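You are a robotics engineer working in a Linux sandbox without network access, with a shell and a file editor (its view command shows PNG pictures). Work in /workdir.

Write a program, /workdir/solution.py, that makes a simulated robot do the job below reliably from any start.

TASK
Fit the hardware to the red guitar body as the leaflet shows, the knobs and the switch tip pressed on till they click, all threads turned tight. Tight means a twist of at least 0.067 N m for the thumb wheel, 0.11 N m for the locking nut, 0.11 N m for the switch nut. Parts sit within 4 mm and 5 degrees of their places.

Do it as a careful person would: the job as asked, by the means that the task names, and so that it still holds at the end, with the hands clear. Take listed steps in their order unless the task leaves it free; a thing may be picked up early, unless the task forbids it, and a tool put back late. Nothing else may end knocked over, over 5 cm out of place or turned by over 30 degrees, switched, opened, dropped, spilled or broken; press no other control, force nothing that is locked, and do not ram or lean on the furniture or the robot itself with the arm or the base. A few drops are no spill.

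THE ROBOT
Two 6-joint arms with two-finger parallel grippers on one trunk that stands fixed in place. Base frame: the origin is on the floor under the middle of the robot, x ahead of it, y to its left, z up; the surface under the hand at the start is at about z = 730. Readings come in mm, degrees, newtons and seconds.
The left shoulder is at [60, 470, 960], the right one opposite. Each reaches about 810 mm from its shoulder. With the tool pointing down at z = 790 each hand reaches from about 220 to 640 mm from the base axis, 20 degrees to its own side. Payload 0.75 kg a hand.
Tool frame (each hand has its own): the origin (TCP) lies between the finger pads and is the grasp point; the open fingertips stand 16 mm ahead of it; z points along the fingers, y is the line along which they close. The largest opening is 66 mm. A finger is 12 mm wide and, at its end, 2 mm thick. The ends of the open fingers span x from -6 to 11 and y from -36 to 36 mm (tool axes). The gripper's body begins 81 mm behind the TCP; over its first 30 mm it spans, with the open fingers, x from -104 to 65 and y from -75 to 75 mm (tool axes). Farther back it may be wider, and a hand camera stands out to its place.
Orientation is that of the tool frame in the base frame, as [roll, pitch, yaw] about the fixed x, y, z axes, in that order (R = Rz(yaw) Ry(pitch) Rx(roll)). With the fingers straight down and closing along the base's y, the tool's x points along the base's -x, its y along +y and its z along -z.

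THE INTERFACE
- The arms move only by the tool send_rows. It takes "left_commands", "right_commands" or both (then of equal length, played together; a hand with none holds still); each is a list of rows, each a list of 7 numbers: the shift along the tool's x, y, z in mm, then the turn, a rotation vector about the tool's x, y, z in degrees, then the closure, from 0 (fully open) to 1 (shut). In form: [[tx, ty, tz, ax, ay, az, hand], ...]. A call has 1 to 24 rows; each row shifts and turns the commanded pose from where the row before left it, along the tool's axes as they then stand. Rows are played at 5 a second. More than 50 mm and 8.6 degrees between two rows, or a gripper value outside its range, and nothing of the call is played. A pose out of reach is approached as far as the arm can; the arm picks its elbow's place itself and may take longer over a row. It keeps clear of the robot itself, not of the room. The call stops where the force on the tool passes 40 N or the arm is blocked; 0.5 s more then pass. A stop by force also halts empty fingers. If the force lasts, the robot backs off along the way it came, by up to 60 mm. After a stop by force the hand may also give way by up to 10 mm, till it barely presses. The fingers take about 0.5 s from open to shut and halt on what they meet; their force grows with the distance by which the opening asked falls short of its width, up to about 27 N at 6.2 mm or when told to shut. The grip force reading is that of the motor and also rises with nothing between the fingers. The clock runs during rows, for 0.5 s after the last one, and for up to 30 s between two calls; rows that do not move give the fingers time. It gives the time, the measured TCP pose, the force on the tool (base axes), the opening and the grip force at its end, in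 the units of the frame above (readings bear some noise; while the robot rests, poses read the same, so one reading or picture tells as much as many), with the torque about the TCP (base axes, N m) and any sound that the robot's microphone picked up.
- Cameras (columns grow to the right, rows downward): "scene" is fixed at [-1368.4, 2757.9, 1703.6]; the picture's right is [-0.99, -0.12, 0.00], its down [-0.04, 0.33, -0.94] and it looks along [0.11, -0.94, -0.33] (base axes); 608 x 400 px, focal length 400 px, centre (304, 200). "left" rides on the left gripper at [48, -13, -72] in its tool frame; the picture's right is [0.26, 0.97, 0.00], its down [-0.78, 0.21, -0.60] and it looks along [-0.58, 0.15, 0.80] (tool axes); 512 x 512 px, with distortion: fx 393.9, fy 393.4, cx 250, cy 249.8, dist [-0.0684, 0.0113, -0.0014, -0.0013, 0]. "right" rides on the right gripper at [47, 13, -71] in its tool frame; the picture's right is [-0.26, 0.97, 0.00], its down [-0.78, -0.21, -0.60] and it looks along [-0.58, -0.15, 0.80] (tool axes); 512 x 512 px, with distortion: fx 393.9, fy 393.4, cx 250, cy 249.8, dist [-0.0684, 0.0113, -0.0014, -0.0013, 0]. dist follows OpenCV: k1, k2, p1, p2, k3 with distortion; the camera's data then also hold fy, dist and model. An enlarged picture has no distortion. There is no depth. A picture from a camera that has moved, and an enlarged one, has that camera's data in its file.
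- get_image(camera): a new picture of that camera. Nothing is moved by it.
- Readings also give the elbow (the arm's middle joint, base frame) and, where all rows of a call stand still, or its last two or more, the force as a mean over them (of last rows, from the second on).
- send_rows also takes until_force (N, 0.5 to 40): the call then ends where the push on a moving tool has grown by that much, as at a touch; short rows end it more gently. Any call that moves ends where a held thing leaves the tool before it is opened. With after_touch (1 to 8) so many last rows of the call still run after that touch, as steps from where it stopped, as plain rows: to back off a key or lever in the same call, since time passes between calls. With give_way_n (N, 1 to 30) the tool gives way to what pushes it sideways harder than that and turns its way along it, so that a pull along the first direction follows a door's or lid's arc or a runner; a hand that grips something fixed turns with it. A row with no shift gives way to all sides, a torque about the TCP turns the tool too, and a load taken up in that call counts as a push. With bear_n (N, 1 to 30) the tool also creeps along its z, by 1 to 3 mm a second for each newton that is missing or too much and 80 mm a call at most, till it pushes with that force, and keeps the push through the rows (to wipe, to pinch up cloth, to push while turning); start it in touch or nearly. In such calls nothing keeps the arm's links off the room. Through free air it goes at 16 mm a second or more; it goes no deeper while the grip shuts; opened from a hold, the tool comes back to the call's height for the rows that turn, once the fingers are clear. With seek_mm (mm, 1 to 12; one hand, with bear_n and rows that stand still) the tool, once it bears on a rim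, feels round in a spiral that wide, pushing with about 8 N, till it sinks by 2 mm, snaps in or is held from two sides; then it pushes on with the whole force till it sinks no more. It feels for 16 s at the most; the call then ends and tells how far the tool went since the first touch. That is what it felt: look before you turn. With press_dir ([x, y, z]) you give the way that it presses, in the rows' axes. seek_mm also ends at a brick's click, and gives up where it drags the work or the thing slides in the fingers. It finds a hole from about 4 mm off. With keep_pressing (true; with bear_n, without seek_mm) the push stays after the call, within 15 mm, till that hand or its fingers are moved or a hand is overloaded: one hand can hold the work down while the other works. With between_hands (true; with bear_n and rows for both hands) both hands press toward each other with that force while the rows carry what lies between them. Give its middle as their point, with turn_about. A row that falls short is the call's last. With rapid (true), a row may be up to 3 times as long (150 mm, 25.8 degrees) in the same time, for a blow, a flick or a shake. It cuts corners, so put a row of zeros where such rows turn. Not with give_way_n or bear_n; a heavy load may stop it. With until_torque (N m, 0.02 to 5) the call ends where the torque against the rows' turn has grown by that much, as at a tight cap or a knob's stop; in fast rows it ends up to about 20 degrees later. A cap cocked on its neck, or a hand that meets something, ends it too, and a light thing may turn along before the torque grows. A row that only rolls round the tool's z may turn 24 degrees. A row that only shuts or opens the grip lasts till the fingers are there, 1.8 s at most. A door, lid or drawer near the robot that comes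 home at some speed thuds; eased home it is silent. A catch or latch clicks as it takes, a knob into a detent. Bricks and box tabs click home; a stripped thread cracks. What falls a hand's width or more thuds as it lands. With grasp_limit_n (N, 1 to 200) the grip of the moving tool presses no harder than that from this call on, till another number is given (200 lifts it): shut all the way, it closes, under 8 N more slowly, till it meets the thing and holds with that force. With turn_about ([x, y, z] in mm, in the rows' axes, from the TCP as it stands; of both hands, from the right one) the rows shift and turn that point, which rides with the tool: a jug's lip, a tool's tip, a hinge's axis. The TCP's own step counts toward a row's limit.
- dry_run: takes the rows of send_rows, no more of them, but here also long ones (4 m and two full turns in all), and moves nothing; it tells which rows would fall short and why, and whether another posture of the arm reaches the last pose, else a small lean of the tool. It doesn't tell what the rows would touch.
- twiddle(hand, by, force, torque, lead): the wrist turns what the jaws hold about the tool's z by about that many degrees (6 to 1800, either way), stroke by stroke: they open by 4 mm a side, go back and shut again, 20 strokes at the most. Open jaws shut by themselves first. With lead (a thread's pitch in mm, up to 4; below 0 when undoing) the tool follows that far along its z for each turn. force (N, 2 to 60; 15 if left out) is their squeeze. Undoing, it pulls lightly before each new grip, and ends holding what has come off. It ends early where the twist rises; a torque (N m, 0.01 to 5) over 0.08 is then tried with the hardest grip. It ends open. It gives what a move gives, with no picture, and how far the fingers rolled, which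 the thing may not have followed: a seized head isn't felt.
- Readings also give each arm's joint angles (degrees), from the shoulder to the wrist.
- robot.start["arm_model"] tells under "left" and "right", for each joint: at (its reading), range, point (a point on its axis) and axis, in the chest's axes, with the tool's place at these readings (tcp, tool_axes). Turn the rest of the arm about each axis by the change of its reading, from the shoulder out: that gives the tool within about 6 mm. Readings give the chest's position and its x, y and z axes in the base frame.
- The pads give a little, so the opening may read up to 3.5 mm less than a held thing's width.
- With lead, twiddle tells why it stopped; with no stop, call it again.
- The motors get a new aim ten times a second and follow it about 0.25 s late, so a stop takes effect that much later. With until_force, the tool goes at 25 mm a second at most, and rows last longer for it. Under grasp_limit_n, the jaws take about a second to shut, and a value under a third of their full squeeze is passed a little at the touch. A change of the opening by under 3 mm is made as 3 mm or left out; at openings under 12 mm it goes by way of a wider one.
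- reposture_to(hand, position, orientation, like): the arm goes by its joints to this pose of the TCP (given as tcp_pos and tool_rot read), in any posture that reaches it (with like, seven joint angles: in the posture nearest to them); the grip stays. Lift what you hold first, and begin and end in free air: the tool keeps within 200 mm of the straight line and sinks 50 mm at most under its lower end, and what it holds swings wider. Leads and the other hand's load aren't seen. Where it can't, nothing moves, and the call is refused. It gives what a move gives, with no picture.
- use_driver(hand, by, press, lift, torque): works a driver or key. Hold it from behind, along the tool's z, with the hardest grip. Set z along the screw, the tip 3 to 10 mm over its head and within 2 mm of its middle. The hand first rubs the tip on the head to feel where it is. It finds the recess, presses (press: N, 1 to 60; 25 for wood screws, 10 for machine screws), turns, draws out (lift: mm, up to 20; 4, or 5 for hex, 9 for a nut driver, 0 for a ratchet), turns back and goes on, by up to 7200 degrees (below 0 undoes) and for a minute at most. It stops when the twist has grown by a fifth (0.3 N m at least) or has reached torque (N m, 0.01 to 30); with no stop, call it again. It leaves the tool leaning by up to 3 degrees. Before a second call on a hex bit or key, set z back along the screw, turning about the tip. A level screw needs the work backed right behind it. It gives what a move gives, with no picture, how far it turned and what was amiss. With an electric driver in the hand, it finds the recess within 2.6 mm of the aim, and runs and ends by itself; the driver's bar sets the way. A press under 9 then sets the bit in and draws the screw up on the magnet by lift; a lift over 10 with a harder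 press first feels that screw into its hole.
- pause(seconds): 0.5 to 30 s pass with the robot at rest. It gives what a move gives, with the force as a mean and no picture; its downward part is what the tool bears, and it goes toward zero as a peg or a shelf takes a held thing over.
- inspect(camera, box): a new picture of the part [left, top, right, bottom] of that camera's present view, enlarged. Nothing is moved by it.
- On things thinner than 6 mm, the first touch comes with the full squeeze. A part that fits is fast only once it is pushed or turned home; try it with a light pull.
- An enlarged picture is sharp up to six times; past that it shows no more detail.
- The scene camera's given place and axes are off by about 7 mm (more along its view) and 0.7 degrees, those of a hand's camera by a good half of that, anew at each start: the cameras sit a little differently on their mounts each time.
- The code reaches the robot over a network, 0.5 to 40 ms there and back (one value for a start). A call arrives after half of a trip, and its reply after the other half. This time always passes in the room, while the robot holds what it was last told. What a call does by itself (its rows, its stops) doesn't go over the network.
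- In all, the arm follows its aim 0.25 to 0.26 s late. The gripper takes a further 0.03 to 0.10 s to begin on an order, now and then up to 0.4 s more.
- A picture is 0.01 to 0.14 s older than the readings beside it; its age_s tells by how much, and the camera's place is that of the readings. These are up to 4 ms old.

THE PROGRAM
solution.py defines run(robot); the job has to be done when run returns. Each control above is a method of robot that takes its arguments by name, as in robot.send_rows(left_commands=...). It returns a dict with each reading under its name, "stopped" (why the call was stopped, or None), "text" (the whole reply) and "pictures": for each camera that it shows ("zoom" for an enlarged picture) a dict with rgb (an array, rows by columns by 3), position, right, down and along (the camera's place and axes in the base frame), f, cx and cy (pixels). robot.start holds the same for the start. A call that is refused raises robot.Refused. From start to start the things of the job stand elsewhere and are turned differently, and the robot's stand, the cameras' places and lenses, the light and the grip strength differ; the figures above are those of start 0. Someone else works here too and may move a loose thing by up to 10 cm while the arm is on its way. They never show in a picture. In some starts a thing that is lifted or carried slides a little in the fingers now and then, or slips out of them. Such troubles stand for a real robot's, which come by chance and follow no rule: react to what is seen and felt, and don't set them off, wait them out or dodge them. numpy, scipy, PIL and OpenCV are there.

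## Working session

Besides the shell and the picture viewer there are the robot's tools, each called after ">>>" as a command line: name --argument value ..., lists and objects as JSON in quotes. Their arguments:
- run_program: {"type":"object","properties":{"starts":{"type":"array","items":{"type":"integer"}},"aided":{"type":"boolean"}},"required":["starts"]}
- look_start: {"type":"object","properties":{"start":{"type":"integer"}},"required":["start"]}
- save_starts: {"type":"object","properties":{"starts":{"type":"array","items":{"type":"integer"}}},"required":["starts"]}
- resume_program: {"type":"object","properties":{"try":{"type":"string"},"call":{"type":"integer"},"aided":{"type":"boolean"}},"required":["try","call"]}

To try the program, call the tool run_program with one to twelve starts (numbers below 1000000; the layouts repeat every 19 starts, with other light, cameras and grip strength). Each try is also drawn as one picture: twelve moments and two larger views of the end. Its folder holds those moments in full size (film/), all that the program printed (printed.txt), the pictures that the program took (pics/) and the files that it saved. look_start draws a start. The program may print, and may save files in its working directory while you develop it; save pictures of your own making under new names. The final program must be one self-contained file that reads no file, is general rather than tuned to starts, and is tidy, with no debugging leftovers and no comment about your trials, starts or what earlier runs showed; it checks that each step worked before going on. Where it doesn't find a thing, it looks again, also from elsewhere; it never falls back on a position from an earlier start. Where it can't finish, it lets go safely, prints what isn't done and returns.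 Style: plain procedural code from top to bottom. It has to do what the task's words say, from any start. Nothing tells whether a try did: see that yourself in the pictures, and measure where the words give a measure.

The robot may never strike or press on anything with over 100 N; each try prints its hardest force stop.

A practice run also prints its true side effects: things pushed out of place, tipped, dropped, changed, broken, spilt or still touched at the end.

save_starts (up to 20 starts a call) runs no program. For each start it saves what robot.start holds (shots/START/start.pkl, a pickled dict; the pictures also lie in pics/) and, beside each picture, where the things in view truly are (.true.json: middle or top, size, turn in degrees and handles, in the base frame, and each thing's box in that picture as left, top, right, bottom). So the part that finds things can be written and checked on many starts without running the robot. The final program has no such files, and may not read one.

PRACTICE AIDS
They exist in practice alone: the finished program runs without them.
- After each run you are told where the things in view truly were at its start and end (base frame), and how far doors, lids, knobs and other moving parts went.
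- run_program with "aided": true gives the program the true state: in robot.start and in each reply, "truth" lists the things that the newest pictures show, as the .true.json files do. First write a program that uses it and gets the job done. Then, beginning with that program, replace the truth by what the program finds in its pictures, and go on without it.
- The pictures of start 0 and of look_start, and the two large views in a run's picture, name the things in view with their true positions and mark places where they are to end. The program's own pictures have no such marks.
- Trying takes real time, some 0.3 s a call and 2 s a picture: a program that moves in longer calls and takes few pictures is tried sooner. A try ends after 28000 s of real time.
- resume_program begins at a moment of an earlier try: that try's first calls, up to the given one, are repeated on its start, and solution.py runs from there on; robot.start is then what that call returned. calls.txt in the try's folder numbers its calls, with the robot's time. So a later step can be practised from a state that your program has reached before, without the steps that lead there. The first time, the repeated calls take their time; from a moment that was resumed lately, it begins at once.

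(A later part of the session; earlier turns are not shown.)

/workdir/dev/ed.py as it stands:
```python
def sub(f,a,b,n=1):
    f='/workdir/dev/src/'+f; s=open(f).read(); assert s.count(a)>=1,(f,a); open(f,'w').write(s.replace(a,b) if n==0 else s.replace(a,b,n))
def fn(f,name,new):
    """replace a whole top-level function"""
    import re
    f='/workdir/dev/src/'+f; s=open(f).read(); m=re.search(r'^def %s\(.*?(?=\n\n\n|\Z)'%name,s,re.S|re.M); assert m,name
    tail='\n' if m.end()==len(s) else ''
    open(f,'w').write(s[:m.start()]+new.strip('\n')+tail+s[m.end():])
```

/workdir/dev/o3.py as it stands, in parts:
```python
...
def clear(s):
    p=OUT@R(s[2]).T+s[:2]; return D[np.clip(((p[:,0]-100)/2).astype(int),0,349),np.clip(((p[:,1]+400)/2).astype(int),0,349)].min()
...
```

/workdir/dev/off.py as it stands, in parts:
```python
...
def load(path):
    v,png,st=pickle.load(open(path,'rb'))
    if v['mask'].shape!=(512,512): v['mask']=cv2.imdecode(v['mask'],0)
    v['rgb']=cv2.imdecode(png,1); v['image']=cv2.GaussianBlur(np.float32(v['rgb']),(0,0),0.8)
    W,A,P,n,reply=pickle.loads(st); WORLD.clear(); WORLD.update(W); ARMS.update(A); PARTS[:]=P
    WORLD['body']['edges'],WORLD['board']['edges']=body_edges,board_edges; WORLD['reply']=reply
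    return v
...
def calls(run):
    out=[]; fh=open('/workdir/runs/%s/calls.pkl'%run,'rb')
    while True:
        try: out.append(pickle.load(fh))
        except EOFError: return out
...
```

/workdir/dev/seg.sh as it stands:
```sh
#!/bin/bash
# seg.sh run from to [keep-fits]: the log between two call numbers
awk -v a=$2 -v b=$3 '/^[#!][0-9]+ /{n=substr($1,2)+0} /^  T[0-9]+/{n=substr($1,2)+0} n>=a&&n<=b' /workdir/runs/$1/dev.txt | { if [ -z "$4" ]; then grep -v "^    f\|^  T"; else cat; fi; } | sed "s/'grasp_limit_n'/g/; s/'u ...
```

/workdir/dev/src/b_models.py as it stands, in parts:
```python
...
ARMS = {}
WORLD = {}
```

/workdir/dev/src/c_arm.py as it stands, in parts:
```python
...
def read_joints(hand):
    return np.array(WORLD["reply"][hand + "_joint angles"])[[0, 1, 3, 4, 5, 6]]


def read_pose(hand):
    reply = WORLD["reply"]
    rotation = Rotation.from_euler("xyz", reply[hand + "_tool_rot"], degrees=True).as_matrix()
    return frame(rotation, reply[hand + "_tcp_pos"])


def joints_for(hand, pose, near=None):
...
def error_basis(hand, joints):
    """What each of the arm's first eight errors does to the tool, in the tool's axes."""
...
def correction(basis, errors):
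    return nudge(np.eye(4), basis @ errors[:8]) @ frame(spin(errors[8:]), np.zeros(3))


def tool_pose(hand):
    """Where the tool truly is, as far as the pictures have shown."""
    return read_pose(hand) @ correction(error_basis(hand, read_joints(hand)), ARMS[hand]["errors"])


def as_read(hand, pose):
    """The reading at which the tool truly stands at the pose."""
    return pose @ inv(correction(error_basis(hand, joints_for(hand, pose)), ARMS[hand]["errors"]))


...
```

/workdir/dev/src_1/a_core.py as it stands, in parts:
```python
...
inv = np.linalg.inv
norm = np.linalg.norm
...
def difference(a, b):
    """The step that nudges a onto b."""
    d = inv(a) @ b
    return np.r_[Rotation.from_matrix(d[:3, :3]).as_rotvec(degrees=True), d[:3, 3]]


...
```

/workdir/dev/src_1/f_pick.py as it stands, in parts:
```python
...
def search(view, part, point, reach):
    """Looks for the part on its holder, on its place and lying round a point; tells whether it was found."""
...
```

```bash
cd /workdir/dev; W=140 ./seg.sh 050_start18 801 850 1 | grep -v "open_pickup\|in tool"; python3 - <<'E'
from off import *
for n,name,kw,r in calls('050_start18'):
    if 804<=n<=830 and name=='send_rows': print(n,np.array(r['right_joint angles'])[[0,1,3,4,5,6]],r['right_tool_rot'],len(kw['right_commands']))
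E
```

```text
 T801 [335.0 58.0 818.0] y-35.0 t0 |
= pick right open-coil pickup -> True calls 785-801 t=1322 cpu 0.5
#802 1326s r [362.6 -105.4 872.2] F[1.4 1.2 1.9] o37.4/28.3 
 T803 [362.0 -97.0 854.0] y-81.0 t1 |
 f0803 body 196 0.82 [ 0.25 -0.14 0.23 -0.15 -0.28 0.36] [356.68 -54.17 778.85] 10.2
#804 1328s r [359.8 -108.7 837.5] F[0.2 1.4 2.4] o37.4/28.1 
 T805 [359.0 -100.0 819.0] y-80.0 t1 |
 f0805 body 77 0.83 [ 0.27 0.04 -0.44 0.58 0.2 0.53] [357.21 -53.87 779.04] 9.8
#806 1331s r [360.1 -108.8 816.5] F[0.2 0.5 3.0] o37.4/27.4 
#807 1333s r [362.1 -109.7 811.6] F[-0.5 0.8 1.7] o37.4/28.0 
#808 1335s r [362.4 -109.9 812.2] F[0.4 1.2 2.3] o37.4/27.9 
#809 1337s r [360.4 -109.4 812.6] F[1.3 1.3 1.6] o37.4/28.0 
#810 1339s r [361.2 -109.0 811.9] F[1.2 1.7 1.6] o37.4/27.9 
#811 1341s r [359.7 -108.2 812.1] F[0.2 1.5 1.6] o37.4/28.2 
#812 1344s r [360.5 -109.8 811.7] F[0.2 -0.3 2.3] o37.4/27.4 
 over [-2.39 -1.59 1.95] [ 0.01 -0.22 57.3 ]
#813 1344s r [360.7 -110.0 809.3] F[0.3 -0.1 -0.1] o37.4/28.1 
#814 1345s r [360.9 -109.8 808.7] F[-1.1 -2.4 6.7] o37.4/27.5 
#815 1346s r [361.0 -109.5 808.4] F[-1.9 -3.2 9.6] o37.4/28.1 
 down [-1.91 -1.22 -1.34] [-0.18 -0.32 57.3 ]
 T816 [359.0 -101.0 790.0] y-81.0 t1 |
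#817 1348s r [359.1 -111.3 830.8] F[0.6 -0.3 -6.4] o37.4/27.3 
#818 1351s r [359.9 -108.8 836.7] F[1.2 0.3 2.1] o37.4/28.3 
 T819 [359.0 -100.0 819.0] y-81.0 t1 |
 f0819 body 65 0.80 [ 0.27 -0.02 -0.19 0.16 -0.27 0.38] [357.42 -54.11 778.89] 9.6
#820 1353s r [360.6 -109.1 817.1] F[1.2 1.5 2.0] o37.4/27.4 
#821 1355s r [361.7 -108.8 812.2] F[0.8 1.8 1.7] o37.4/27.7 
#822 1357s r [361.2 -110.3 811.7] F[0.7 2.0 1.6] o37.4/27.5 
#823 1359s r [362.1 -110.3 810.3] F[0.8 1.9 1.9] o37.4/27.5 
#824 1362s r [360.8 -109.9 811.8] F[0.5 1.2 1.6] o37.4/27.2 
#825 1364s r [361.1 -109.0 811.0] F[0.1 1.4 2.2] o37.4/28.3 
#826 1366s r [361.4 -110.5 810.8] F[1.5 1.4 2.2] o37.4/27.9 
 over [-1.6 -1.6 1.62] [-0.16 -0.23 57.3 ]
#827 1367s r [361.2 -110.6 808.8] F[-0.2 -0.7 4.0] o37.4/28.0 
#828 1368s r [361.2 -110.6 808.7] F[-1.4 -1.8 6.0] o37.4/27.9 
#829 1368s r [361.8 -110.6 807.9] F[-1.6 -2.8 10.3] o37.4/27.7 
 down [-1.3 -1.63 -1.26] [-0.25 -0.33 57.3 ]
 T830 [360.0 -101.0 790.0] y-81.0 t1 |
#831 1371s r [359.6 -112.1 830.2] F[0.3 0.2 -6.8] o37.4/28.1 
#832 1373s r [359.6 -109.9 837.4] F[1.1 0.3 2.1] o37.4/28.0 
 T833 [358.0 -100.0 820.0] y-81.0 t1 |
 f0833 body 73 0.85 [0.29 0.02 0.01 0.16 0.22 0.57] [357.53 -53.87 779.08] 9.6
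#834 1375s r [361.4 -109.1 816.7] F[1.3 0.6 3.3] o37.4/27.9 
#835 1377s r [362.2 -109.1 810.2] F[0.4 1.2 1.7] o37.4/27.9 
#836 1379s r [362.3 -108.4 811.2] F[1.2 1.0 2.7] o37.4/28.1 
#837 1382s r [362.8 -110.4 811.2] F[1.0 0.2 1.7] o37.4/27.8 
#838 1384s r [362.1 -110.0 810.9] F[0.4 0.3 1.3] o37.4/27.7 
#839 1386s r [362.3 -109.6 811.2] F[-0.3 2.0 2.1] o37.4/27.9 
#840 1388s r [361.0 -110.3 809.2] F[-1.6 -2.2 0.2] o37.4/27.7 
 over [-2.27 -1.11 0.25] [ 0.03 -0.11 57.3 ]
#841 1389s r [360.8 -110.7 808.4] F[-1.8 -1.8 4.0] o37.4/28.3 
#842 1390s r [361.1 -110.5 807.6] F[-2.9 -3.2 8.0] o37.4/27.4 
 down [-2.19 -1.31 -1.33] [-0.04 0. 57.3 ]
 T843 [359.0 -100.0 790.0] y-81.0 t1 |
#844 1392s r [360.0 -111.6 831.4] F[0.5 0.2 -6.9] o37.4/27.6 
#845 1394s r [361.2 -109.4 836.9] F[0.0 2.3 1.6] o37.4/27.0 
 T846 [360.0 -99.0 819.0] y-81.0 t1 |
 f0846 body 71 0.83 [ 0.3 -0.02 0.04 -0.57 -0.09 0.62] [356.99 -54.06 779.13] 9.7
#847 1396s r [360.4 -111.0 816.4] F[1.3 1.3 1.8] o37.4/27.9 
#848 1398s r [361.2 -111.3 811.0] F[1.5 0.8 2.1] o37.4/28.4 
#849 1401s r [361.2 -111.4 810.6] F[-0.6 0.9 1.5] o37.4/27.4 
#850 1403s r [361.9 -113.4 810.9] F[1.1 0.8 1.9] o37.4/27.7 
804 [51.5 28.4 93.7 -3.6 52.2 53.8] [177.2, 5.8, 179.6] 8
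806 [51.6 30.7 94.4 -3.9 49.3 54.8] [177.3, 5.8, 179.0] 8
807 [51.2 31.4 94.3 -3.6 48.9 54.4] [177.3, 5.5, 178.8] 8
808 [51.2 31.3 94.2 -3.9 49.  54.9] [177.4, 5.8, 178.6] 8
809 [51.5 30.9 94.9 -4.1 48.3 55.1] [177.2, 6.1, 178.8] 8
810 [51.5 31.3 94.5 -4.1 48.6 55. ] [177.3, 6.0, 178.8] 8
811 [51.6 31.2 94.5 -3.9 48.6 54.8] [177.3, 5.8, 179.1] 8
812 [51.4 31.1 94.8 -3.9 48.4 54.7] [177.2, 5.8, 178.9] 8
813 [51.4 31.3 94.9 -3.9 48.1 54.9] [177.2, 5.9, 178.8] 2
814 [51.4 31.4 94.9 -3.9 48.  54.9] [177.2, 5.9, 178.8] 2
815 [51.4 31.5 94.9 -4.  47.8 54.9] [177.1, 6.0, 178.9] 2
817 [51.4 28.7 94.8 -3.5 50.7 54.7] [177.0, 5.8, 178.6] 8
818 [51.7 28.1 94.5 -4.4 50.9 54.8] [176.9, 6.8, 179.2] 8
820 [51.8 30.2 95.3 -4.9 47.9 55.8] [176.9, 7.0, 178.8] 8
821 [51.8 30.9 95.2 -5.3 47.4 56.2] [177.0, 7.1, 178.7] 8
822 [51.7 30.8 95.5 -5.2 47.4 56.1] [177.2, 7.0, 178.6] 8
823 [51.6 30.9 95.7 -5.1 46.8 56.2] [176.8, 7.1, 178.5] 8
824 [51.8 30.7 95.6 -5.2 47.3 56.2] [177.1, 7.1, 178.7] 8
825 [51.9 31.  95.2 -5.4 47.5 56.3] [177.3, 7.0, 178.7] 8
826 [51.7 30.8 95.8 -5.3 46.8 56.3] [177.0, 7.2, 178.5] 8
827 [51.7 31.  95.9 -5.3 46.6 56.4] [177.0, 7.2, 178.5] 2
828 [51.7 31.  95.9 -5.3 46.5 56.3] [176.9, 7.2, 178.5] 2
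829 [51.7 31.1 95.9 -5.4 46.3 56.3] [176.9, 7.3, 178.6] 2
```

```bash
cd /workdir/dev; python3 - <<'E'
from off import *
import os
for st in (0,1,2,3,6,10,11,12,14,15,17,18):
    vs=sorted(glob.glob('../runs/050_start%d/v*.pkl'%st)); out=[]
    for p in vs[60::12]:
        st_=pickle.load(open(p,'rb')); v=st_[0]
        if v['hand']!='right': continue
        W,A,P,n,reply=pickle.loads(st_[2]); WORLD.clear(); WORLD.update(W); ARMS.update(A); WORLD['reply']=reply
        out.append(np.linalg.norm(difference(read_pose('right'),as_read('right',tool_pose('right')))[3:]))
    print(st,np.round(out,1),ARMS['right']['errors'])
v=load('../runs/050_start18/v0805.pkl'); print(difference(read_pose('right'),as_read('right',tool_pose('right'))), read_joints('right'), joints_for('right',read_pose('right')))
E
```

```text
0 [0.3 0.4 0.3 0.4 0.4 0.4 0.3 0.4 0.4 0.4] [-0.25  0.35 -0.32  1.41 -2.02 -0.33  0.23 -0.13 -0.17 -0.12 -1.58]
1 [0.1 0.1 0.1 0.1 0.1 0.1 0.1 0.1] [ 0.01 -0.15  0.36  0.45 -0.63 -0.04 -0.03  0.01 -0.12 -0.06 -3.96]
2 [0.9 0.9 1.  1.  1.  0.9 0.9 0.9] [-1.26 -0.1   0.48  3.93 -0.58 -0.2   0.02 -0.08 -0.06 -0.15 -3.71]
3 [0.1 0.1 0.1 0.1 0.1 0.2 0.1 0.1 0.1] [ 0.47  0.12  0.09 -1.25  0.16 -0.11  0.18 -0.08 -0.08 -0.1   3.83]
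6 [0.6 0.5 0.5 0.5 0.6 0.5 0.5 0.5] [-0.95  0.07 -0.12  2.75 -0.78 -0.07  0.11 -0.02 -0.08 -0.19 -2.83]
10 [0.7 0.8 0.9 1.  0.8 0.6 0.6 0.8] [ 1.35  0.39 -0.15 -3.5  -1.84 -0.1  -0.05 -0.04 -0.09 -0.1  -5.14]
11 [0.1 0.1 0.1 0.1 0.1 0.1 0.1 0.1 0.1 0.1 0.1 0.1 0.1] [-0.25  0.08 -0.27  1.18  0.21 -0.03  0.12 -0.03 -0.04  0.09 -2.61]
12 [0.1 0.1 0.1 0.1 0.1 0.1 0.  0.1 0.1] [-0.3   0.02  0.08  1.05 -0.23  0.14 -0.14 -0.03 -0.14 -0.02  0.75]
14 [0.5 0.4 0.4 0.5 0.4 0.5 0.4 0.5 0.5 0.4 0.3 0.3] [ 0.41  0.29  0.07 -4.37  2.13 -0.06  0.09 -0.06 -0.01  0.04  0.13]
15 [0.1 0.1 0.1 0.1 0.1 0.1 0.1 0.1] [ 0.23  0.3  -0.15 -2.31  1.3  -0.08  0.2  -0.15 -0.03 -0.07 -0.58]
17 [0.6 0.6 0.6 0.6 0.6 0.6 0.6 0.7 0.6 0.6] [-0.09 -0.12  0.24  1.2  -2.42 -0.12  0.16 -0.05 -0.09 -0.09 -3.72]
18 [2.1 2.5 2.1 2.2 2.4 1.9 2.1 1.7 1.6 2.  2.2] [ 2.14  0.28 -0.21 -4.45 -1.8  -0.04 -0.02  0.02 -0.08 -0.16 -5.2 ]
[-0.13 -0.07  0.1   1.41 -1.23  1.  ] [51.5 28.4 93.7 -3.6 52.2 53.8] [51.51 28.43 93.69 -3.53 52.18 53.75]
```

```bash
cd /workdir/dev; cat > e3.py <<'E'
from ed import *
fn('c_arm.py','as_read','''
def as_read(hand, pose):
    """The reading at which the tool truly stands at the pose."""
    read, joints = pose, None
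    for _ in range(3):
        joints = joints_for(hand, read, joints)
        read = pose @ inv(correction(error_basis(hand, joints), ARMS[hand]["errors"]))
    return read
''')
E
python3 e3.py; W=150 ./seg.sh 050_start11 655 673 1 | grep -v "^#"; cat o13.py; python3 o13.py 050_start11:661,663,666,669,671,673,779,787
```

```text
= put_down left open-coil pickup -> True calls 648-657 t=1081 cpu 0.2
 T660 [340.0 65.0 790.0] y-35.0 t1 |
 f0660 open_pickup 136 0.97 [-0.01 0.01 0.01 -1.1 0.25 -0. ] [338.65 65.3 777.27] 55.3
 f0660 open_pickup 136 0.97 [-0.02 0.01 0.02 -0.09 -0.75 -0. ] [338.66 65.3 777.27] 55.3
 f0660 open_pickup 142 0.78 [-0.01 0. 0.11 0.06 -0.75 -0. ] [344.45 73.65 777.27] 55.4
 f0660 open_pickup 136 0.98 [-0.91 -0.54 -0. -0.42 -0.21 -1. ] [339.42 65.6 776.27] 55.3
 f0660 open_pickup 136 0.98 [-0.89 -0.51 -0.01 0.57 -1.19 -0.98] [339.4 65.59 776.29] 55.3
 f0660 open_pickup 142 0.81 [-0.86 -0.19 0.01 0.47 -1.17 -0.67] [345.02 73.75 776.6 ] 55.3
 T662 [340.0 65.0 790.0] y-35.0 t1 |
 f0662 open_pickup 142 0.94 [-0.02 0. 0.03 0.1 -0.43 -0. ] [339.07 65.14 777.27] 55.3
 f0662 open_pickup 142 0.98 [-0.84 -0.56 -0.01 0.82 -0.85 -0.72] [339.82 65.49 776.55] 55.3
 T665 [340.0 65.0 790.0] y-35.0 t1 |
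 f0665 open_pickup 142 0.86 [-0.02 0.01 0.05 -0.1 0.13 -0. ] [338.91 65.13 777.27] 55.4
 f0665 open_pickup 142 0.98 [-0.87 -0.62 -0.07 0.73 -0.33 -0.81] [339.75 65.55 776.46] 55.2
 T669 [340.0 65.0 819.0] y-35.0 t1 |
 f0669 open_pickup 130 0.13 [ 0.02 -8.59 -0.91 3.95 -0.53 -0.01] [342.22 69.66 809.02] 54.2
 f0669 open_pickup 132 0.30 [ 0.06 -1.11 0.03 5.49 -0.02 -4.26] [342.68 71.18 804.76] 55.1
 in tool [ 7.38 0. 34.13] [-10.86 -0.04 -56.26]
= pick right open-coil pickup -> True calls 658-669 t=1101 cpu 0.5
 T671 [363.0 -94.0 851.0] y-79.0 t2 |
 f0671 open_pickup 130 0.19 [ 0.03 -8.96 -0.96 4.7 -0.55 -0.01] [368.39 -92. 842.57] 9.6
 f0671 open_pickup 130 0.16 [ 0.04 -5.71 -0.03 4.18 -0.14 -2.57] [367.86 -91.66 840.01] 10.6
 in tool [ 7.38 0. 34.13] [-10.86 -0.04 -56.26]
 f0671 body 137 0.88 [ 0.02 0.11 0.01 0.57 -0.74 0.5 ] [356.59 -50.78 777.76] 10.1
 T673 [362.0 -95.0 814.0] y-80.0 t2 |
 f0673 open_pickup 130 0.19 [ 0.07 -8.69 -0.95 4.52 -0.53 -0.01] [368.15 -93.59 805.86] 9.0
 f0673 open_pickup 131 0.16 [ 0.03 -0.22 -0. 1.99 -0.1 -4.55] [365.67 -93.62 801.27] 9.9
 in tool [ 7.38 0. 34.13] [-10.86 -0.04 -56.26]
 f0673 body 43 0.77 [-0.07 0.04 -0.08 0.45 -0.11 0.33] [357.05 -50.81 777.61] 10.0
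from off import *
import sys
def views(run, ns):
    ims=[]
    for n in ns:
        v=load('../runs/%s/v%04d.pkl'%(run,n)); im=np.ascontiguousarray(v['rgb'][:,:,::-1]); cv2.putText(im,'%s %d'%(run,n),(4,14),0,.5,(255,0,255),1); ims.append(im)
    return ims
if __name__=='__main__':
    ims=[]
    for a in sys.argv[1:]:
        run,ns=a.split(':'); ims+=views(run,[int(n) for n in ns.split(',')])
    grid(ims,min(3,len(ims)))Traceback (most recent call last):
  File "/workdir/dev/o13.py", line 11, in <module>
    run,ns=a.split(':'); ims+=views(run,[int(n) for n in ns.split(',')])
                              ~~~~~^^^^^^^^^^^^^^^^^^^^^^^^^^^^^^^^^^^^^
  File "/workdir/dev/o13.py", line 6, in views
    v=load('../runs/%s/v%04d.pkl'%(run,n)); im=np.ascontiguousarray(v['rgb'][:,:,::-1]); cv2.putText(im,'%s %d'%(run,n),(4,14),0,.5,(255,0,255),1); ims.append(im)
  File "/workdir/dev/off.py", line 7, in load
    v,png,st=pickle.load(open(path,'rb'))
                         ~~~~^^^^^^^^^^^
FileNotFoundError: [Errno 2] No such file or directory: '../runs/050_start11/v0661.pkl'
```

```bash
cd /workdir/dev; W=150 ./seg.sh 050_start11 663 669; python3 o13.py 050_start11:665,669,787; python3 - <<'E'
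from off import *
for n in (665,669,671,787):
    v=load('../runs/050_start11/v%04d.pkl'%n); print(n,[t for t in v['truth'] if 'open' in t['name']], v['tool'][:3,3])
E
```

```text
#663 1094s r [340.3 64.2 811.4] F[1.5 3.3 3.4] o59.7/0.1 
#664 1096s r [340.9 66.1 811.3] F[-0.1 -0.7 2.4] o59.7/0.0 
#666 1097s r [341.6 67.4 815.3] F[-5.2 -11.5 0.7] o59.7/0.0 
#667 1099s {g: 200} r [341.6 67.4 815.5] F[-4.2 -10.0 0.8] o37.2/33.0 
#668 1101s r [341.2 67.3 843.9] F[4.4 9.1 -4.6] o37.2/33.1 
 in tool [ 7.38 0. 34.13] [-10.86 -0.04 -56.26]
= pick right open-coil pickup -> True calls 658-669 t=1101 cpu 0.5
665 [{'name': 'open-coil pickup', 'centre': [340.0, 65.0, 790.0], 'size': [38.0, 84.0, 25.0], 'yaw': -35.0, 'tilt': 1, 'foot_top_z': [777.0, 804.0]}] [339.88  66.41 811.37]
669 [{'name': 'open-coil pickup', 'centre': [340.0, 65.0, 819.0], 'size': [38.0, 84.0, 25.0], 'yaw': -35.0, 'tilt': 1, 'foot_top_z': [806.0, 832.0]}] [340.02  67.65 843.96]
671 [{'name': 'open-coil pickup', 'centre': [363.0, -94.0, 851.0], 'size': [38.0, 84.0, 25.0], 'yaw': -79.0, 'tilt': 2, 'foot_top_z': [837.0, 865.0]}] [363.69 -92.4  877.4 ]
787 [{'name': 'open-coil pickup', 'centre': [340.0, 63.0, 818.0], 'size': [38.0, 84.0, 25.0], 'yaw': -35.0, 'tilt': 1, 'foot_top_z': [805.0, 831.0]}] [338.78  63.63 836.75]
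```

View /workdir/pics/m1.png

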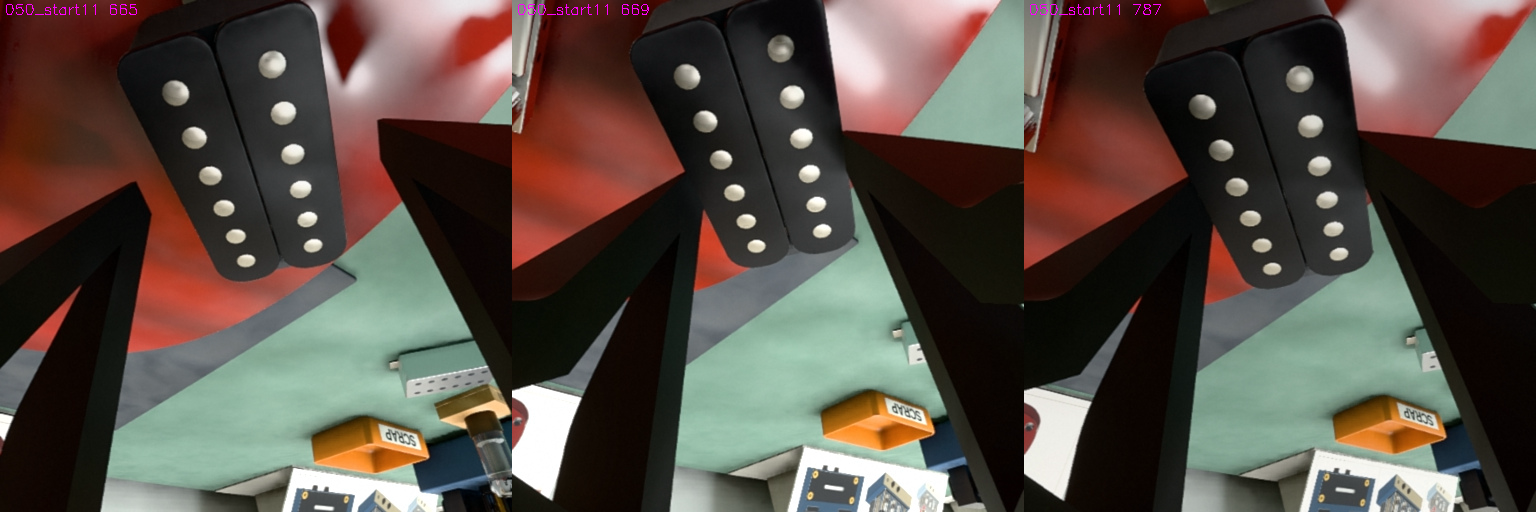

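```bash
cd /workdir/dev; cat > t22.py <<'E'
from off import *
import re,os
rows=[]
for st in (0,1,2,3,6,10,11,12,14,15,17,18):
    run='050_start%d'%st; C={n:(name,kw,r) for n,name,kw,r in calls(run)}
    L=open('../runs/%s/dev.txt'%run).read().split('\n')
    for i,l in enumerate(L):
        m=re.match(r'= pick (\w+) (.*) -> True calls (\d+)-(\d+)',l)
        if not m: continue
        hand,kind,n=m.group(1),m.group(2),int(m.group(4))
        it=np.array(re.search(r'\[(.*?)\]',L[i-1]).group(1).split(),float)
        st_=pickle.load(open('../runs/%s/v%04d.pkl'%(run,n),'rb')); W,A,P,_,reply=pickle.loads(st_[2]); WORLD.clear(); WORLD.update(W); ARMS.update(A)
        part=A[hand]['holds']
        if part is None: continue
        WORLD['reply']=C[n-5][2] if C[n-5][0]=='send_rows' else C[n-6][2]; t0=tool_pose(hand)
        WORLD['reply']=C[n-2][2]; t1=tool_pose(hand)
        alt=inv(t1)@t0@part['in_tool']
        rows.append((kind,hand,part['in_tool'][:3,3]-it,alt[:3,3]-it,difference(t0,t1),it))
import collections
for k in dict.fromkeys(r[0] for r in rows):
    a=np.array([r[2] for r in rows if r[0]==k]); b=np.array([r[3] for r in rows if r[0]==k]); d=np.array([r[4] for r in rows if r[0]==k]); it=np.array([r[5] for r in rows if r[0]==k])
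    print('%-18s'%k,len(a),'old x,z',a.mean(0)[::2],a.std(0)[::2],'new',b.mean(0)[::2],b.std(0)[::2],'move',d.mean(0)[3:],d.std(0)[3:],'in_tool x %.1f %.1f'%(it[:,0].mean(),it[:,0].std()))
E
python3 t22.py
```

```text
thumb wheel        24 old x,z [0.36 0.02] [0.34 0.01] new [ 0.34 -0.  ] [0.34 0.26] move [0.02 0.03 0.02] [0.43 0.24 0.26] in_tool x 0.6 0.7
bridge             30 old x,z [ 0.29 -0.5 ] [0.95 1.14] new [ 0.48 -0.23] [0.8  1.17] move [-0.18 -0.35 -0.28] [1.08 0.87 1.42] in_tool x 2.8 3.8
tailpiece          31 old x,z [ 0.09 -0.31] [0.82 1.31] new [0.53 0.08] [1.18 1.47] move [-0.42  0.13 -0.39] [1.01 0.65 1.28] in_tool x 3.2 3.1
locking nut        24 old x,z [-0.02 -0.  ] [0.52 0.02] new [0.19 0.09] [0.47 0.29] move [-0.2   0.11 -0.09] [0.5  0.37 0.28] in_tool x 1.2 0.9
open-coil pickup   26 old x,z [0.21 0.04] [0.59 0.47] new [0.16 0.32] [0.59 0.83] move [ 0.01 -0.05 -0.27] [0.7  0.27 0.91] in_tool x 4.6 2.3
covered pickup     24 old x,z [ 0.11 -0.15] [0.82 0.8 ] new [0.27 0.16] [0.6  0.46] move [-0.16 -0.16 -0.31] [1.03 0.5  0.84] in_tool x 4.7 1.9
switch washer      12 old x,z [-0.34  0.01] [0.58 0.4 ] new [-0.05  0.26] [0.37 0.54] move [-0.28  0.02 -0.25] [0.68 0.33 0.71] in_tool x 2.7 1.2
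pickup ring        25 old x,z [-0.14 -0.2 ] [0.63 0.53] new [0.48 0.27] [0.69 0.76] move [-0.59  0.04 -0.48] [0.9  0.31 0.93] in_tool x 3.1 1.0
switch nut         12 old x,z [ 0.2  -0.17] [0.32 0.42] new [0.34 0.11] [0.42 0.76] move [-0.15  0.06 -0.28] [0.37 0.39 0.52] in_tool x 1.0 0.8
volume knob        24 old x,z [0.07 0.06] [0.59 0.05] new [0.2  0.14] [0.29 0.19] move [-0.13  0.39 -0.08] [0.58 1.08 0.22] in_tool x 2.6 1.2
tone knob          24 old x,z [-0.13  0.08] [0.57 0.14] new [0.17 0.1 ] [0.4 0.2] move [-0.28  0.14 -0.02] [0.64 0.4  0.16] in_tool x 3.0 0.8
switch tip         14 old x,z [-0.27  0.04] [1.04 0.3 ] new [-0.03  0.26] [0.21 0.67] move [-0.23 -0.08 -0.22] [0.93 0.28 0.57] in_tool x 3.2 1.6
```

```bash
cd /workdir/dev; s(){ echo "== $1"; W=120 ./seg.sh $1 $2 $3 | grep -v "^#" | awk '/in tool/{if(p==$0)next;p=$0}1' ; }; s 050_start17 375 500 | head -60; s 050_start11 960 1080 | head -60
```

```text
== 050_start17
 in tool [ 3.74 0. 19.19] [-11.41 0.16 -56.15]
= pick right tailpiece -> True calls 361-375 t=622 cpu 0.6
 over [-0.13 0.47 27.19] [ 0.03 -0.02 57.3 ]
 down [ 0.51 0.9 27.1 ] [-0.17 -0.1 57.3 ]
 over [-0.37 -0.1 27.61] [ 0.22 0.02 57.3 ]
 down [ 0.78 0.83 27.34] [-0.1 -0.26 57.3 ]
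 in tool [ 1.41 0.03 23.09] [-10.9 0.14 -56.25]
 over [ 0.21 0.6 26.96] [ 0.1 -0.12 57.3 ]
 down [ 1.48 1.4 23.6 ] [-0.12 -0.4 57.3 ]
 in tool [ 0.68 0.01 23.23] [-10.82 0.13 -56.27]
 in tool [-0.35 -0. 23.45] [-11.54 0.09 -56.13]
 over [-1.36 -0.96 27.32] [ 0.34 0.04 57.3 ]
 down [ 0.16 0.42 23.98] [-0.07 -0.24 57.3 ]
 in tool [-0.13 0.02 23.43] [-12.01 0.06 -56.03]
 in tool [-0.14 0.02 23.45] [-12.18 0.02 -55.99]
 over [-0.63 0.25 26.45] [ 0.18 0.08 57.3 ]
 down [ 0.32 1.07 23.69] [-0.03 -0.1 57.3 ]
 in tool [-0.07 0.05 23.47] [-12.88 -0. -55.83]
 in tool [-0.02 0.03 23.48] [-12.89 -0.01 -55.83]
 over [ 0.83 -0.52 27.32] [ 0.13 -0.03 57.3 ]
 down [ 1.63 0.5 23.51] [-0.18 -0.4 57.3 ]
 in tool [ 0.2 0.04 23.46] [-13.65 -0.05 -55.65]
 in tool [ 0.12 0.04 23.51] [-13.66 -0.08 -55.65]
 over [ 1.23 1.57 27.97] [ 0.13 0.05 57.3 ]
 down [ 2.15 2.21 23.82] [-0.17 -0.13 57.3 ]
 in tool [ 0.4 0.04 23.46] [-14.22 -0.11 -55.51]
 in tool [ 0.23 0.05 23.53] [-14.18 -0.14 -55.52]
 over [-1.4 -1.66 26.5 ] [ 0.06 0.01 57.3 ]
 down [-0.05 -0.17 23.9 ] [-0.37 -0.36 57.3 ]
 in tool [ 0.4 0.05 23.53] [-14.78 -0.2 -55.36]
= seat right tailpiece -> False calls 375-464 t=752 cpu 2.2
 in tool [ 0.88 0.05 23.46] [-14.63 -0.27 -55.4 ]
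 over [ 4.39 72.75 7.01] [ 0.12 -0.36 57.3 ]
 down [ 4.42 72.46 -0.11] [ 0.12 -0.22 57.3 ]
= put_down right tailpiece -> True calls 464-473 t=765 cpu 0.1
 in tool [ 6.37 -0.02 20.73] [-12.27 0.14 -55.97]
= pick right tailpiece -> True calls 473-488 t=786 cpu 0.4
 in tool [ 6.15 0.09 20.83] [-12.53 0.11 -55.91]
 in tool [ 6.1 0.07 20.88] [-12.47 0.09 -55.93]
 over [ 0.37 -0.51 26.01] [ 0.14 -0.13 57.3 ]
== 050_start11
 in tool [ 2.95 0.05 16.98] [ 0.38 0.19 -57.3 ]
= pick right pickup ring -> True calls 951-963 t=1524 cpu 0.4
 in tool [ 2.96 0.09 16.9 ] [ 0.24 0.21 -57.3 ]
 in tool [ 3.01 0.07 16.83] [ 0.26 0.29 -57.3 ]
 over [ 0.38 -0.07 13.54] [ 0.1 0.04 57.3 ]
 down [ 1.97 0.65 13.19] [-0.41 -0.24 57.3 ]
 in tool [ 3.04 0.04 16.77] [ -0.32 0.37 -57.3 ]
 in tool [ 3.03 0.05 16.77] [ -0.28 0.44 -57.3 ]
 over [ 0.47 -0.1 13.47] [-0.07 -0.17 57.3 ]
 down [ 0.92 -0.08 13.25] [-0.17 -0.17 57.3 ]
 in tool [ 3.06 0.05 16.73] [ -0.63 0.5 -57.29]
 in tool [ 3.05 0.04 16.73] [ -0.55 0.58 -57.29]
 over [ 0.36 -0.12 13.58] [-0.11 -0.03 57.3 ]
 down [ 0.95 0.21 13.37] [-0.21 -0.13 57.3 ]
 in tool [ 3.1 0.05 16.7 ] [ -0.95 0.65 -57.29]
 in tool [ 3.07 0.05 16.7 ] [ -0.93 0.73 -57.29]
 over [-0.59 -0.85 15.01] [-0.04 -0.16 57.3 ]
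 down [ 0.19 -0.57 13.09] [-0.15 -0.25 57.3 ]
 in tool [ 3.13 0.05 16.65] [ -1.4 0.77 -57.28]
 in tool [ 3.11 0.04 16.66] [ -1.34 0.81 -57.28]
 over [-0.72 1.13 13.73] [ 0.08 0.04 57.3 ]
 down [-0.53 1.09 13.53] [ 0.08 0.04 57.3 ]
 in tool [ 3.13 0.05 16.63] [ -1.47 0.81 -57.28]
 in tool [ 3.12 0.04 16.65] [ -1.39 0.85 -57.28]
 over [-0.25 0.76 13.63] [ 0.02 -0.03 57.3 ]
 down [ 0.01 0.5 13.42] [ 0.02 -0.02 57.3 ]
 in tool [ 3.14 0.04 16.63] [ -1.58 0.86 -57.27]
 in tool [ 3.14 0.03 16.64] [ -1.61 0.89 -57.27]
 over [ 1.5 0.27 13.49] [ 0.15 0.22 57.3 ]
 down [ 2.13 0.59 13.37] [-0.06 0.13 57.3 ]
 in tool [ 3.15 0.03 16.62] [ -1.84 0.86 -57.26]
 in tool [ 3.14 0.03 16.63] [ -1.8 0.87 -57.27]
 over [-2.23 -0.57 13.66] [ 0.13 0.13 57.3 ]
 down [-1.99 -0.48 13.35] [ 0.03 0.03 57.3 ]
 in tool [ 3.16 0.04 16.6 ] [ -1.88 0.86 -57.26]
= seat right pickup ring -> False calls 963-1047 t=1654 cpu 2.0
 in tool [ 3.21 0.03 16.61] [ -2.07 0.79 -57.26]
= find_again left body -> True calls 1049-1052 t=1667 cpu 1.0
 [357.66 -51.22 777.36] 10.2 [-1.17 0.27] 7
 in tool [ 3.29 0.03 16.61] [ -2.14 0.79 -57.25]
 over [ 2.29 251.15 2.29] [ 0.37 0.29 57.3 ]
 down [ 3. 252.08 0.06] [ 0.07 -0.12 57.3 ]
= put_down right pickup ring -> True calls 1047-1064 t=1687 cpu 1.5
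 in tool [ 2.76 -0.16 18.49] [ -9.12 0.31 -56.57]
= pick right pickup ring -> True calls 1064-1074 t=1699 cpu 0.4
 in tool [ 2.87 -0. 18.35] [ -9.31 0.58 -56.53]
 in tool [ 2.86 -0.01 18.26] [ -9.27 0.76 -56.54]
```

```bash
cd /workdir/dev; W=150 ./seg.sh 050_start11 963 985 1 ; W=150 ./seg.sh 050_start11 1074 1095 1 | grep -v "ring 1"; python3 o13.py 050_start11:965,967,1049,1078 050_start17:377,379
```

```text
 T963 [591.0 -512.0 782.0] y-108.0 t0 |
 f0963 ring 117 0.68 [-0.17 -0.42 -0. 0.08 0.05 0.04] [ 591.06 -509.92 779.27] -17.5
 in tool [ 2.95 0.05 16.98] [ 0.38 0.19 -57.3 ]
= pick right pickup ring -> True calls 951-963 t=1524 cpu 0.4
#964 1529s r [384.0 -190.8 876.0] F[0.8 0.6 3.0] o45.8/33.2 
 T965 [365.0 -94.0 782.0] y-81.0 t1 | [381.0 -192.0 863.0] y-80.0 t3 |
 f0965 ring 117 0.89 [-0.02 0.13 0. -0.01 0.04 0.08] [ 380.77 -190.21 859.11] 10.2
 in tool [ 2.96 0.09 16.9 ] [ 0.24 0.21 -57.3 ]
 f0965 body 36 1.00 [-0.02 -0.02 0.12 -0.48 0.02 0.61] [356.66 -50.54 777.87] 10.2
#966 1531s r [382.1 -184.5 833.9] F[1.8 1.6 3.0] o45.8/33.4 
 T967 [365.0 -94.0 782.0] y-81.0 t1 | [379.0 -185.0 821.0] y-80.0 t1 |
 f0967 ring 117 0.96 [-0.08 -0.02 0.02 -0.05 -0.01 0.06] [ 378.52 -183.83 817.25] 10.5
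 in tool [ 3.01 0.07 16.83] [ 0.26 0.29 -57.3 ]
 f0967 body 18 0.72 [ 0.33 0.16 -0.3 6.72 -5.64 -1.71] [364.32 -54.91 775.74] 9.9
#968 1533s r [391.6 -188.5 811.1] F[0.5 1.4 3.5] o45.8/33.4 
#969 1536s r [391.1 -189.5 806.2] F[-1.5 -2.0 6.5] o45.8/32.5 
 over [ 0.38 -0.07 13.54] [ 0.1 0.04 57.3 ]
#970 1536s r [391.2 -189.5 806.2] F[-3.8 -3.6 9.5] o45.8/33.4 
#971 1538s r [391.6 -189.1 806.0] F[-1.9 -2.3 12.5] o45.8/32.4 
#972 1538s r [392.4 -188.6 805.9] F[-3.5 -3.4 16.5] o45.8/33.1 
 down [ 1.97 0.65 13.19] [-0.41 -0.24 57.3 ]
 T973 [389.0 -189.0 793.0] y-80.0 t1 |
 f0973 ring 117 0.81 [-0.08 0.58 -0.03 -0.03 -0.04 0.06] [ 389.06 -187.82 789.3 ] 9.9
 in tool [ 3.04 0.04 16.77] [ -0.32 0.37 -57.3 ]
#974 1541s r [391.4 -188.9 829.7] F[0.8 0.6 -4.1] o45.8/33.2 
#975 1543s r [391.2 -189.1 831.9] F[1.8 1.4 2.7] o45.8/32.6 
 T976 [365.0 -94.0 782.0] y-81.0 t1 | [388.0 -189.0 819.0] y-80.0 t1 |
 f0976 ring 117 0.80 [-0.07 -0.04 0.03 0.01 0.01 0.01] [ 387.8 -188.25 815.29] 10.1
 in tool [ 3.03 0.05 16.77] [ -0.28 0.44 -57.3 ]
 f0976 body 9 1.00 [ 0.14 0.06 -0.28 -2.32 3.17 -0.6 ] [361.47 -52.18 776.77] 9.6
#977 1545s r [391.1 -188.9 812.2] F[1.2 0.3 3.0] o45.8/33.3 
#978 1547s r [391.0 -189.6 806.1] F[0.4 1.1 5.6] o45.8/32.9 
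 over [ 0.47 -0.1 13.47] [-0.07 -0.17 57.3 ]
#979 1548s r [391.1 -189.6 806.0] F[0.2 0.6 7.7] o45.8/32.9 
#980 1549s r [391.2 -189.5 805.9] F[-3.6 -1.7 11.1] o45.8/33.2 
#981 1550s r [391.4 -189.5 805.9] F[-4.4 -2.8 15.3] o45.8/33.2 
 down [ 0.92 -0.08 13.25] [-0.17 -0.17 57.3 ]
 T982 [388.0 -190.0 793.0] y-80.0 t1 |
 f0982 ring 117 0.86 [-0.06 0.35 -0.03 -0.03 0. 0.04] [ 388.14 -188.68 789.33] 9.7
 in tool [ 3.06 0.05 16.73] [ -0.63 0.5 -57.29]
#983 1552s r [391.2 -190.7 830.9] F[0.3 0.1 -5.9] o45.8/33.5 
#984 1554s r [390.6 -190.0 831.8] F[0.3 1.2 2.5] o45.8/33.1 
 T985 [365.0 -94.0 782.0] y-81.0 t1 | [388.0 -190.0 819.0] y-80.0 t1 |
 f0985 ring 117 0.84 [-0.08 -0.07 0.02 0.01 -0.01 -0. ] [ 387.27 -189.15 815.21] 9.9
 in tool [ 3.05 0.04 16.73] [ -0.55 0.58 -57.29]
 f0985 body 11 1.00 [ 0.09 0.05 -0.13 -2.88 4.64 -0.78] [360.67 -50.83 776.57] 9.8
 T1074 [365.0 -94.0 782.0] y-81.0 t1 | [340.0 60.0 814.0] y-35.0 t1 |
 in tool [ 2.76 -0.16 18.49] [ -9.12 0.31 -56.57]
= pick right pickup ring -> True calls 1064-1074 t=1699 cpu 0.4
#1075 1703s r [389.7 -178.6 873.0] F[1.3 0.6 3.9] o45.8/33.0 
 T1076 [365.0 -94.0 782.0] y-81.0 t1 | [390.0 -179.0 858.0] y-80.0 t1 |
 in tool [ 2.87 -0. 18.35] [ -9.31 0.58 -56.53]
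 f1076 body 34 0.88 [-0.09 -0.03 -0.15 -2.08 -0.1 0.74] [356.76 -50.94 778.08] 10.0
#1077 1706s r [380.9 -183.4 838.1] F[2.6 1.1 3.1] o45.8/33.3 
 T1078 [365.0 -94.0 782.0] y-81.0 t1 | [381.0 -184.0 823.0] y-80.0 t1 |
 in tool [ 2.86 -0.01 18.26] [ -9.27 0.76 -56.54]
 f1078 body 9 1.00 [ 0.01 -0.01 0.01 0.89 0.54 0.17] [357.55 -50.26 777.52] 10.1
#1079 1708s r [378.7 -186.8 817.6] F[0.9 1.4 3.4] o45.8/32.5 
#1080 1710s r [379.6 -187.4 811.9] F[1.7 1.1 2.9] o45.8/33.7 
#1081 1712s r [379.0 -184.5 812.8] F[0.8 1.1 2.8] o45.8/32.5 
#1082 1714s r [380.2 -183.3 812.1] F[1.7 0.6 3.4] o45.8/33.2 
#1083 1716s r [381.6 -186.4 812.2] F[1.3 0.8 3.0] o45.8/32.9 
#1084 1719s r [377.6 -185.3 811.8] F[-0.6 0.1 1.6] o45.8/32.9 
#1085 1721s r [381.7 -185.2 812.2] F[0.8 0.5 3.2] o45.8/32.4 
 over [ 1.75 -0.26 14.23] [ 0.08 -0.19 57.3 ]
#1086 1722s r [382.0 -184.9 809.5] F[1.1 0.9 3.3] o45.8/33.7 
#1087 1723s r [382.1 -185.0 807.7] F[0.7 2.2 4.5] o45.8/32.8 
#1088 1724s r [382.2 -185.0 807.2] F[-0.9 0.3 4.6] o45.8/33.3 
#1089 1725s r [382.3 -184.8 805.2] F[-0.1 0.2 6.6] o45.8/33.1 
#1090 1726s r [382.1 -185.3 801.5] F[-1.5 -1.1 5.3] o45.8/33.2 
#1091 1727s r [381.7 -185.6 798.9] F[-2.1 -2.4 5.1] o45.8/33.0 
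#1092 1728s r [382.1 -185.3 798.4] F[-0.6 0.3 6.4] o45.8/32.8 
#1093 1728s r [382.2 -185.1 797.1] F[-0.2 -0.7 6.3] o45.8/32.8 
 down [ 2.1 -0.21 -0.88] [-0.05 -0.17 57.3 ]
 T1094 [365.0 -94.0 782.0] y-81.0 t1 | [382.0 -185.0 783.0] y-80.0 t0 |
 in tool [ 2.86 -0.01 18.26] [ -9.27 0.76 -56.54]
= seat right pickup ring -> True calls 1074-1094 t=1728 cpu 0.5
#1095 1729s r [382.1 -185.2 797.1] F[-1.4 -1.7 -0.3] o45.8/32.7 
```

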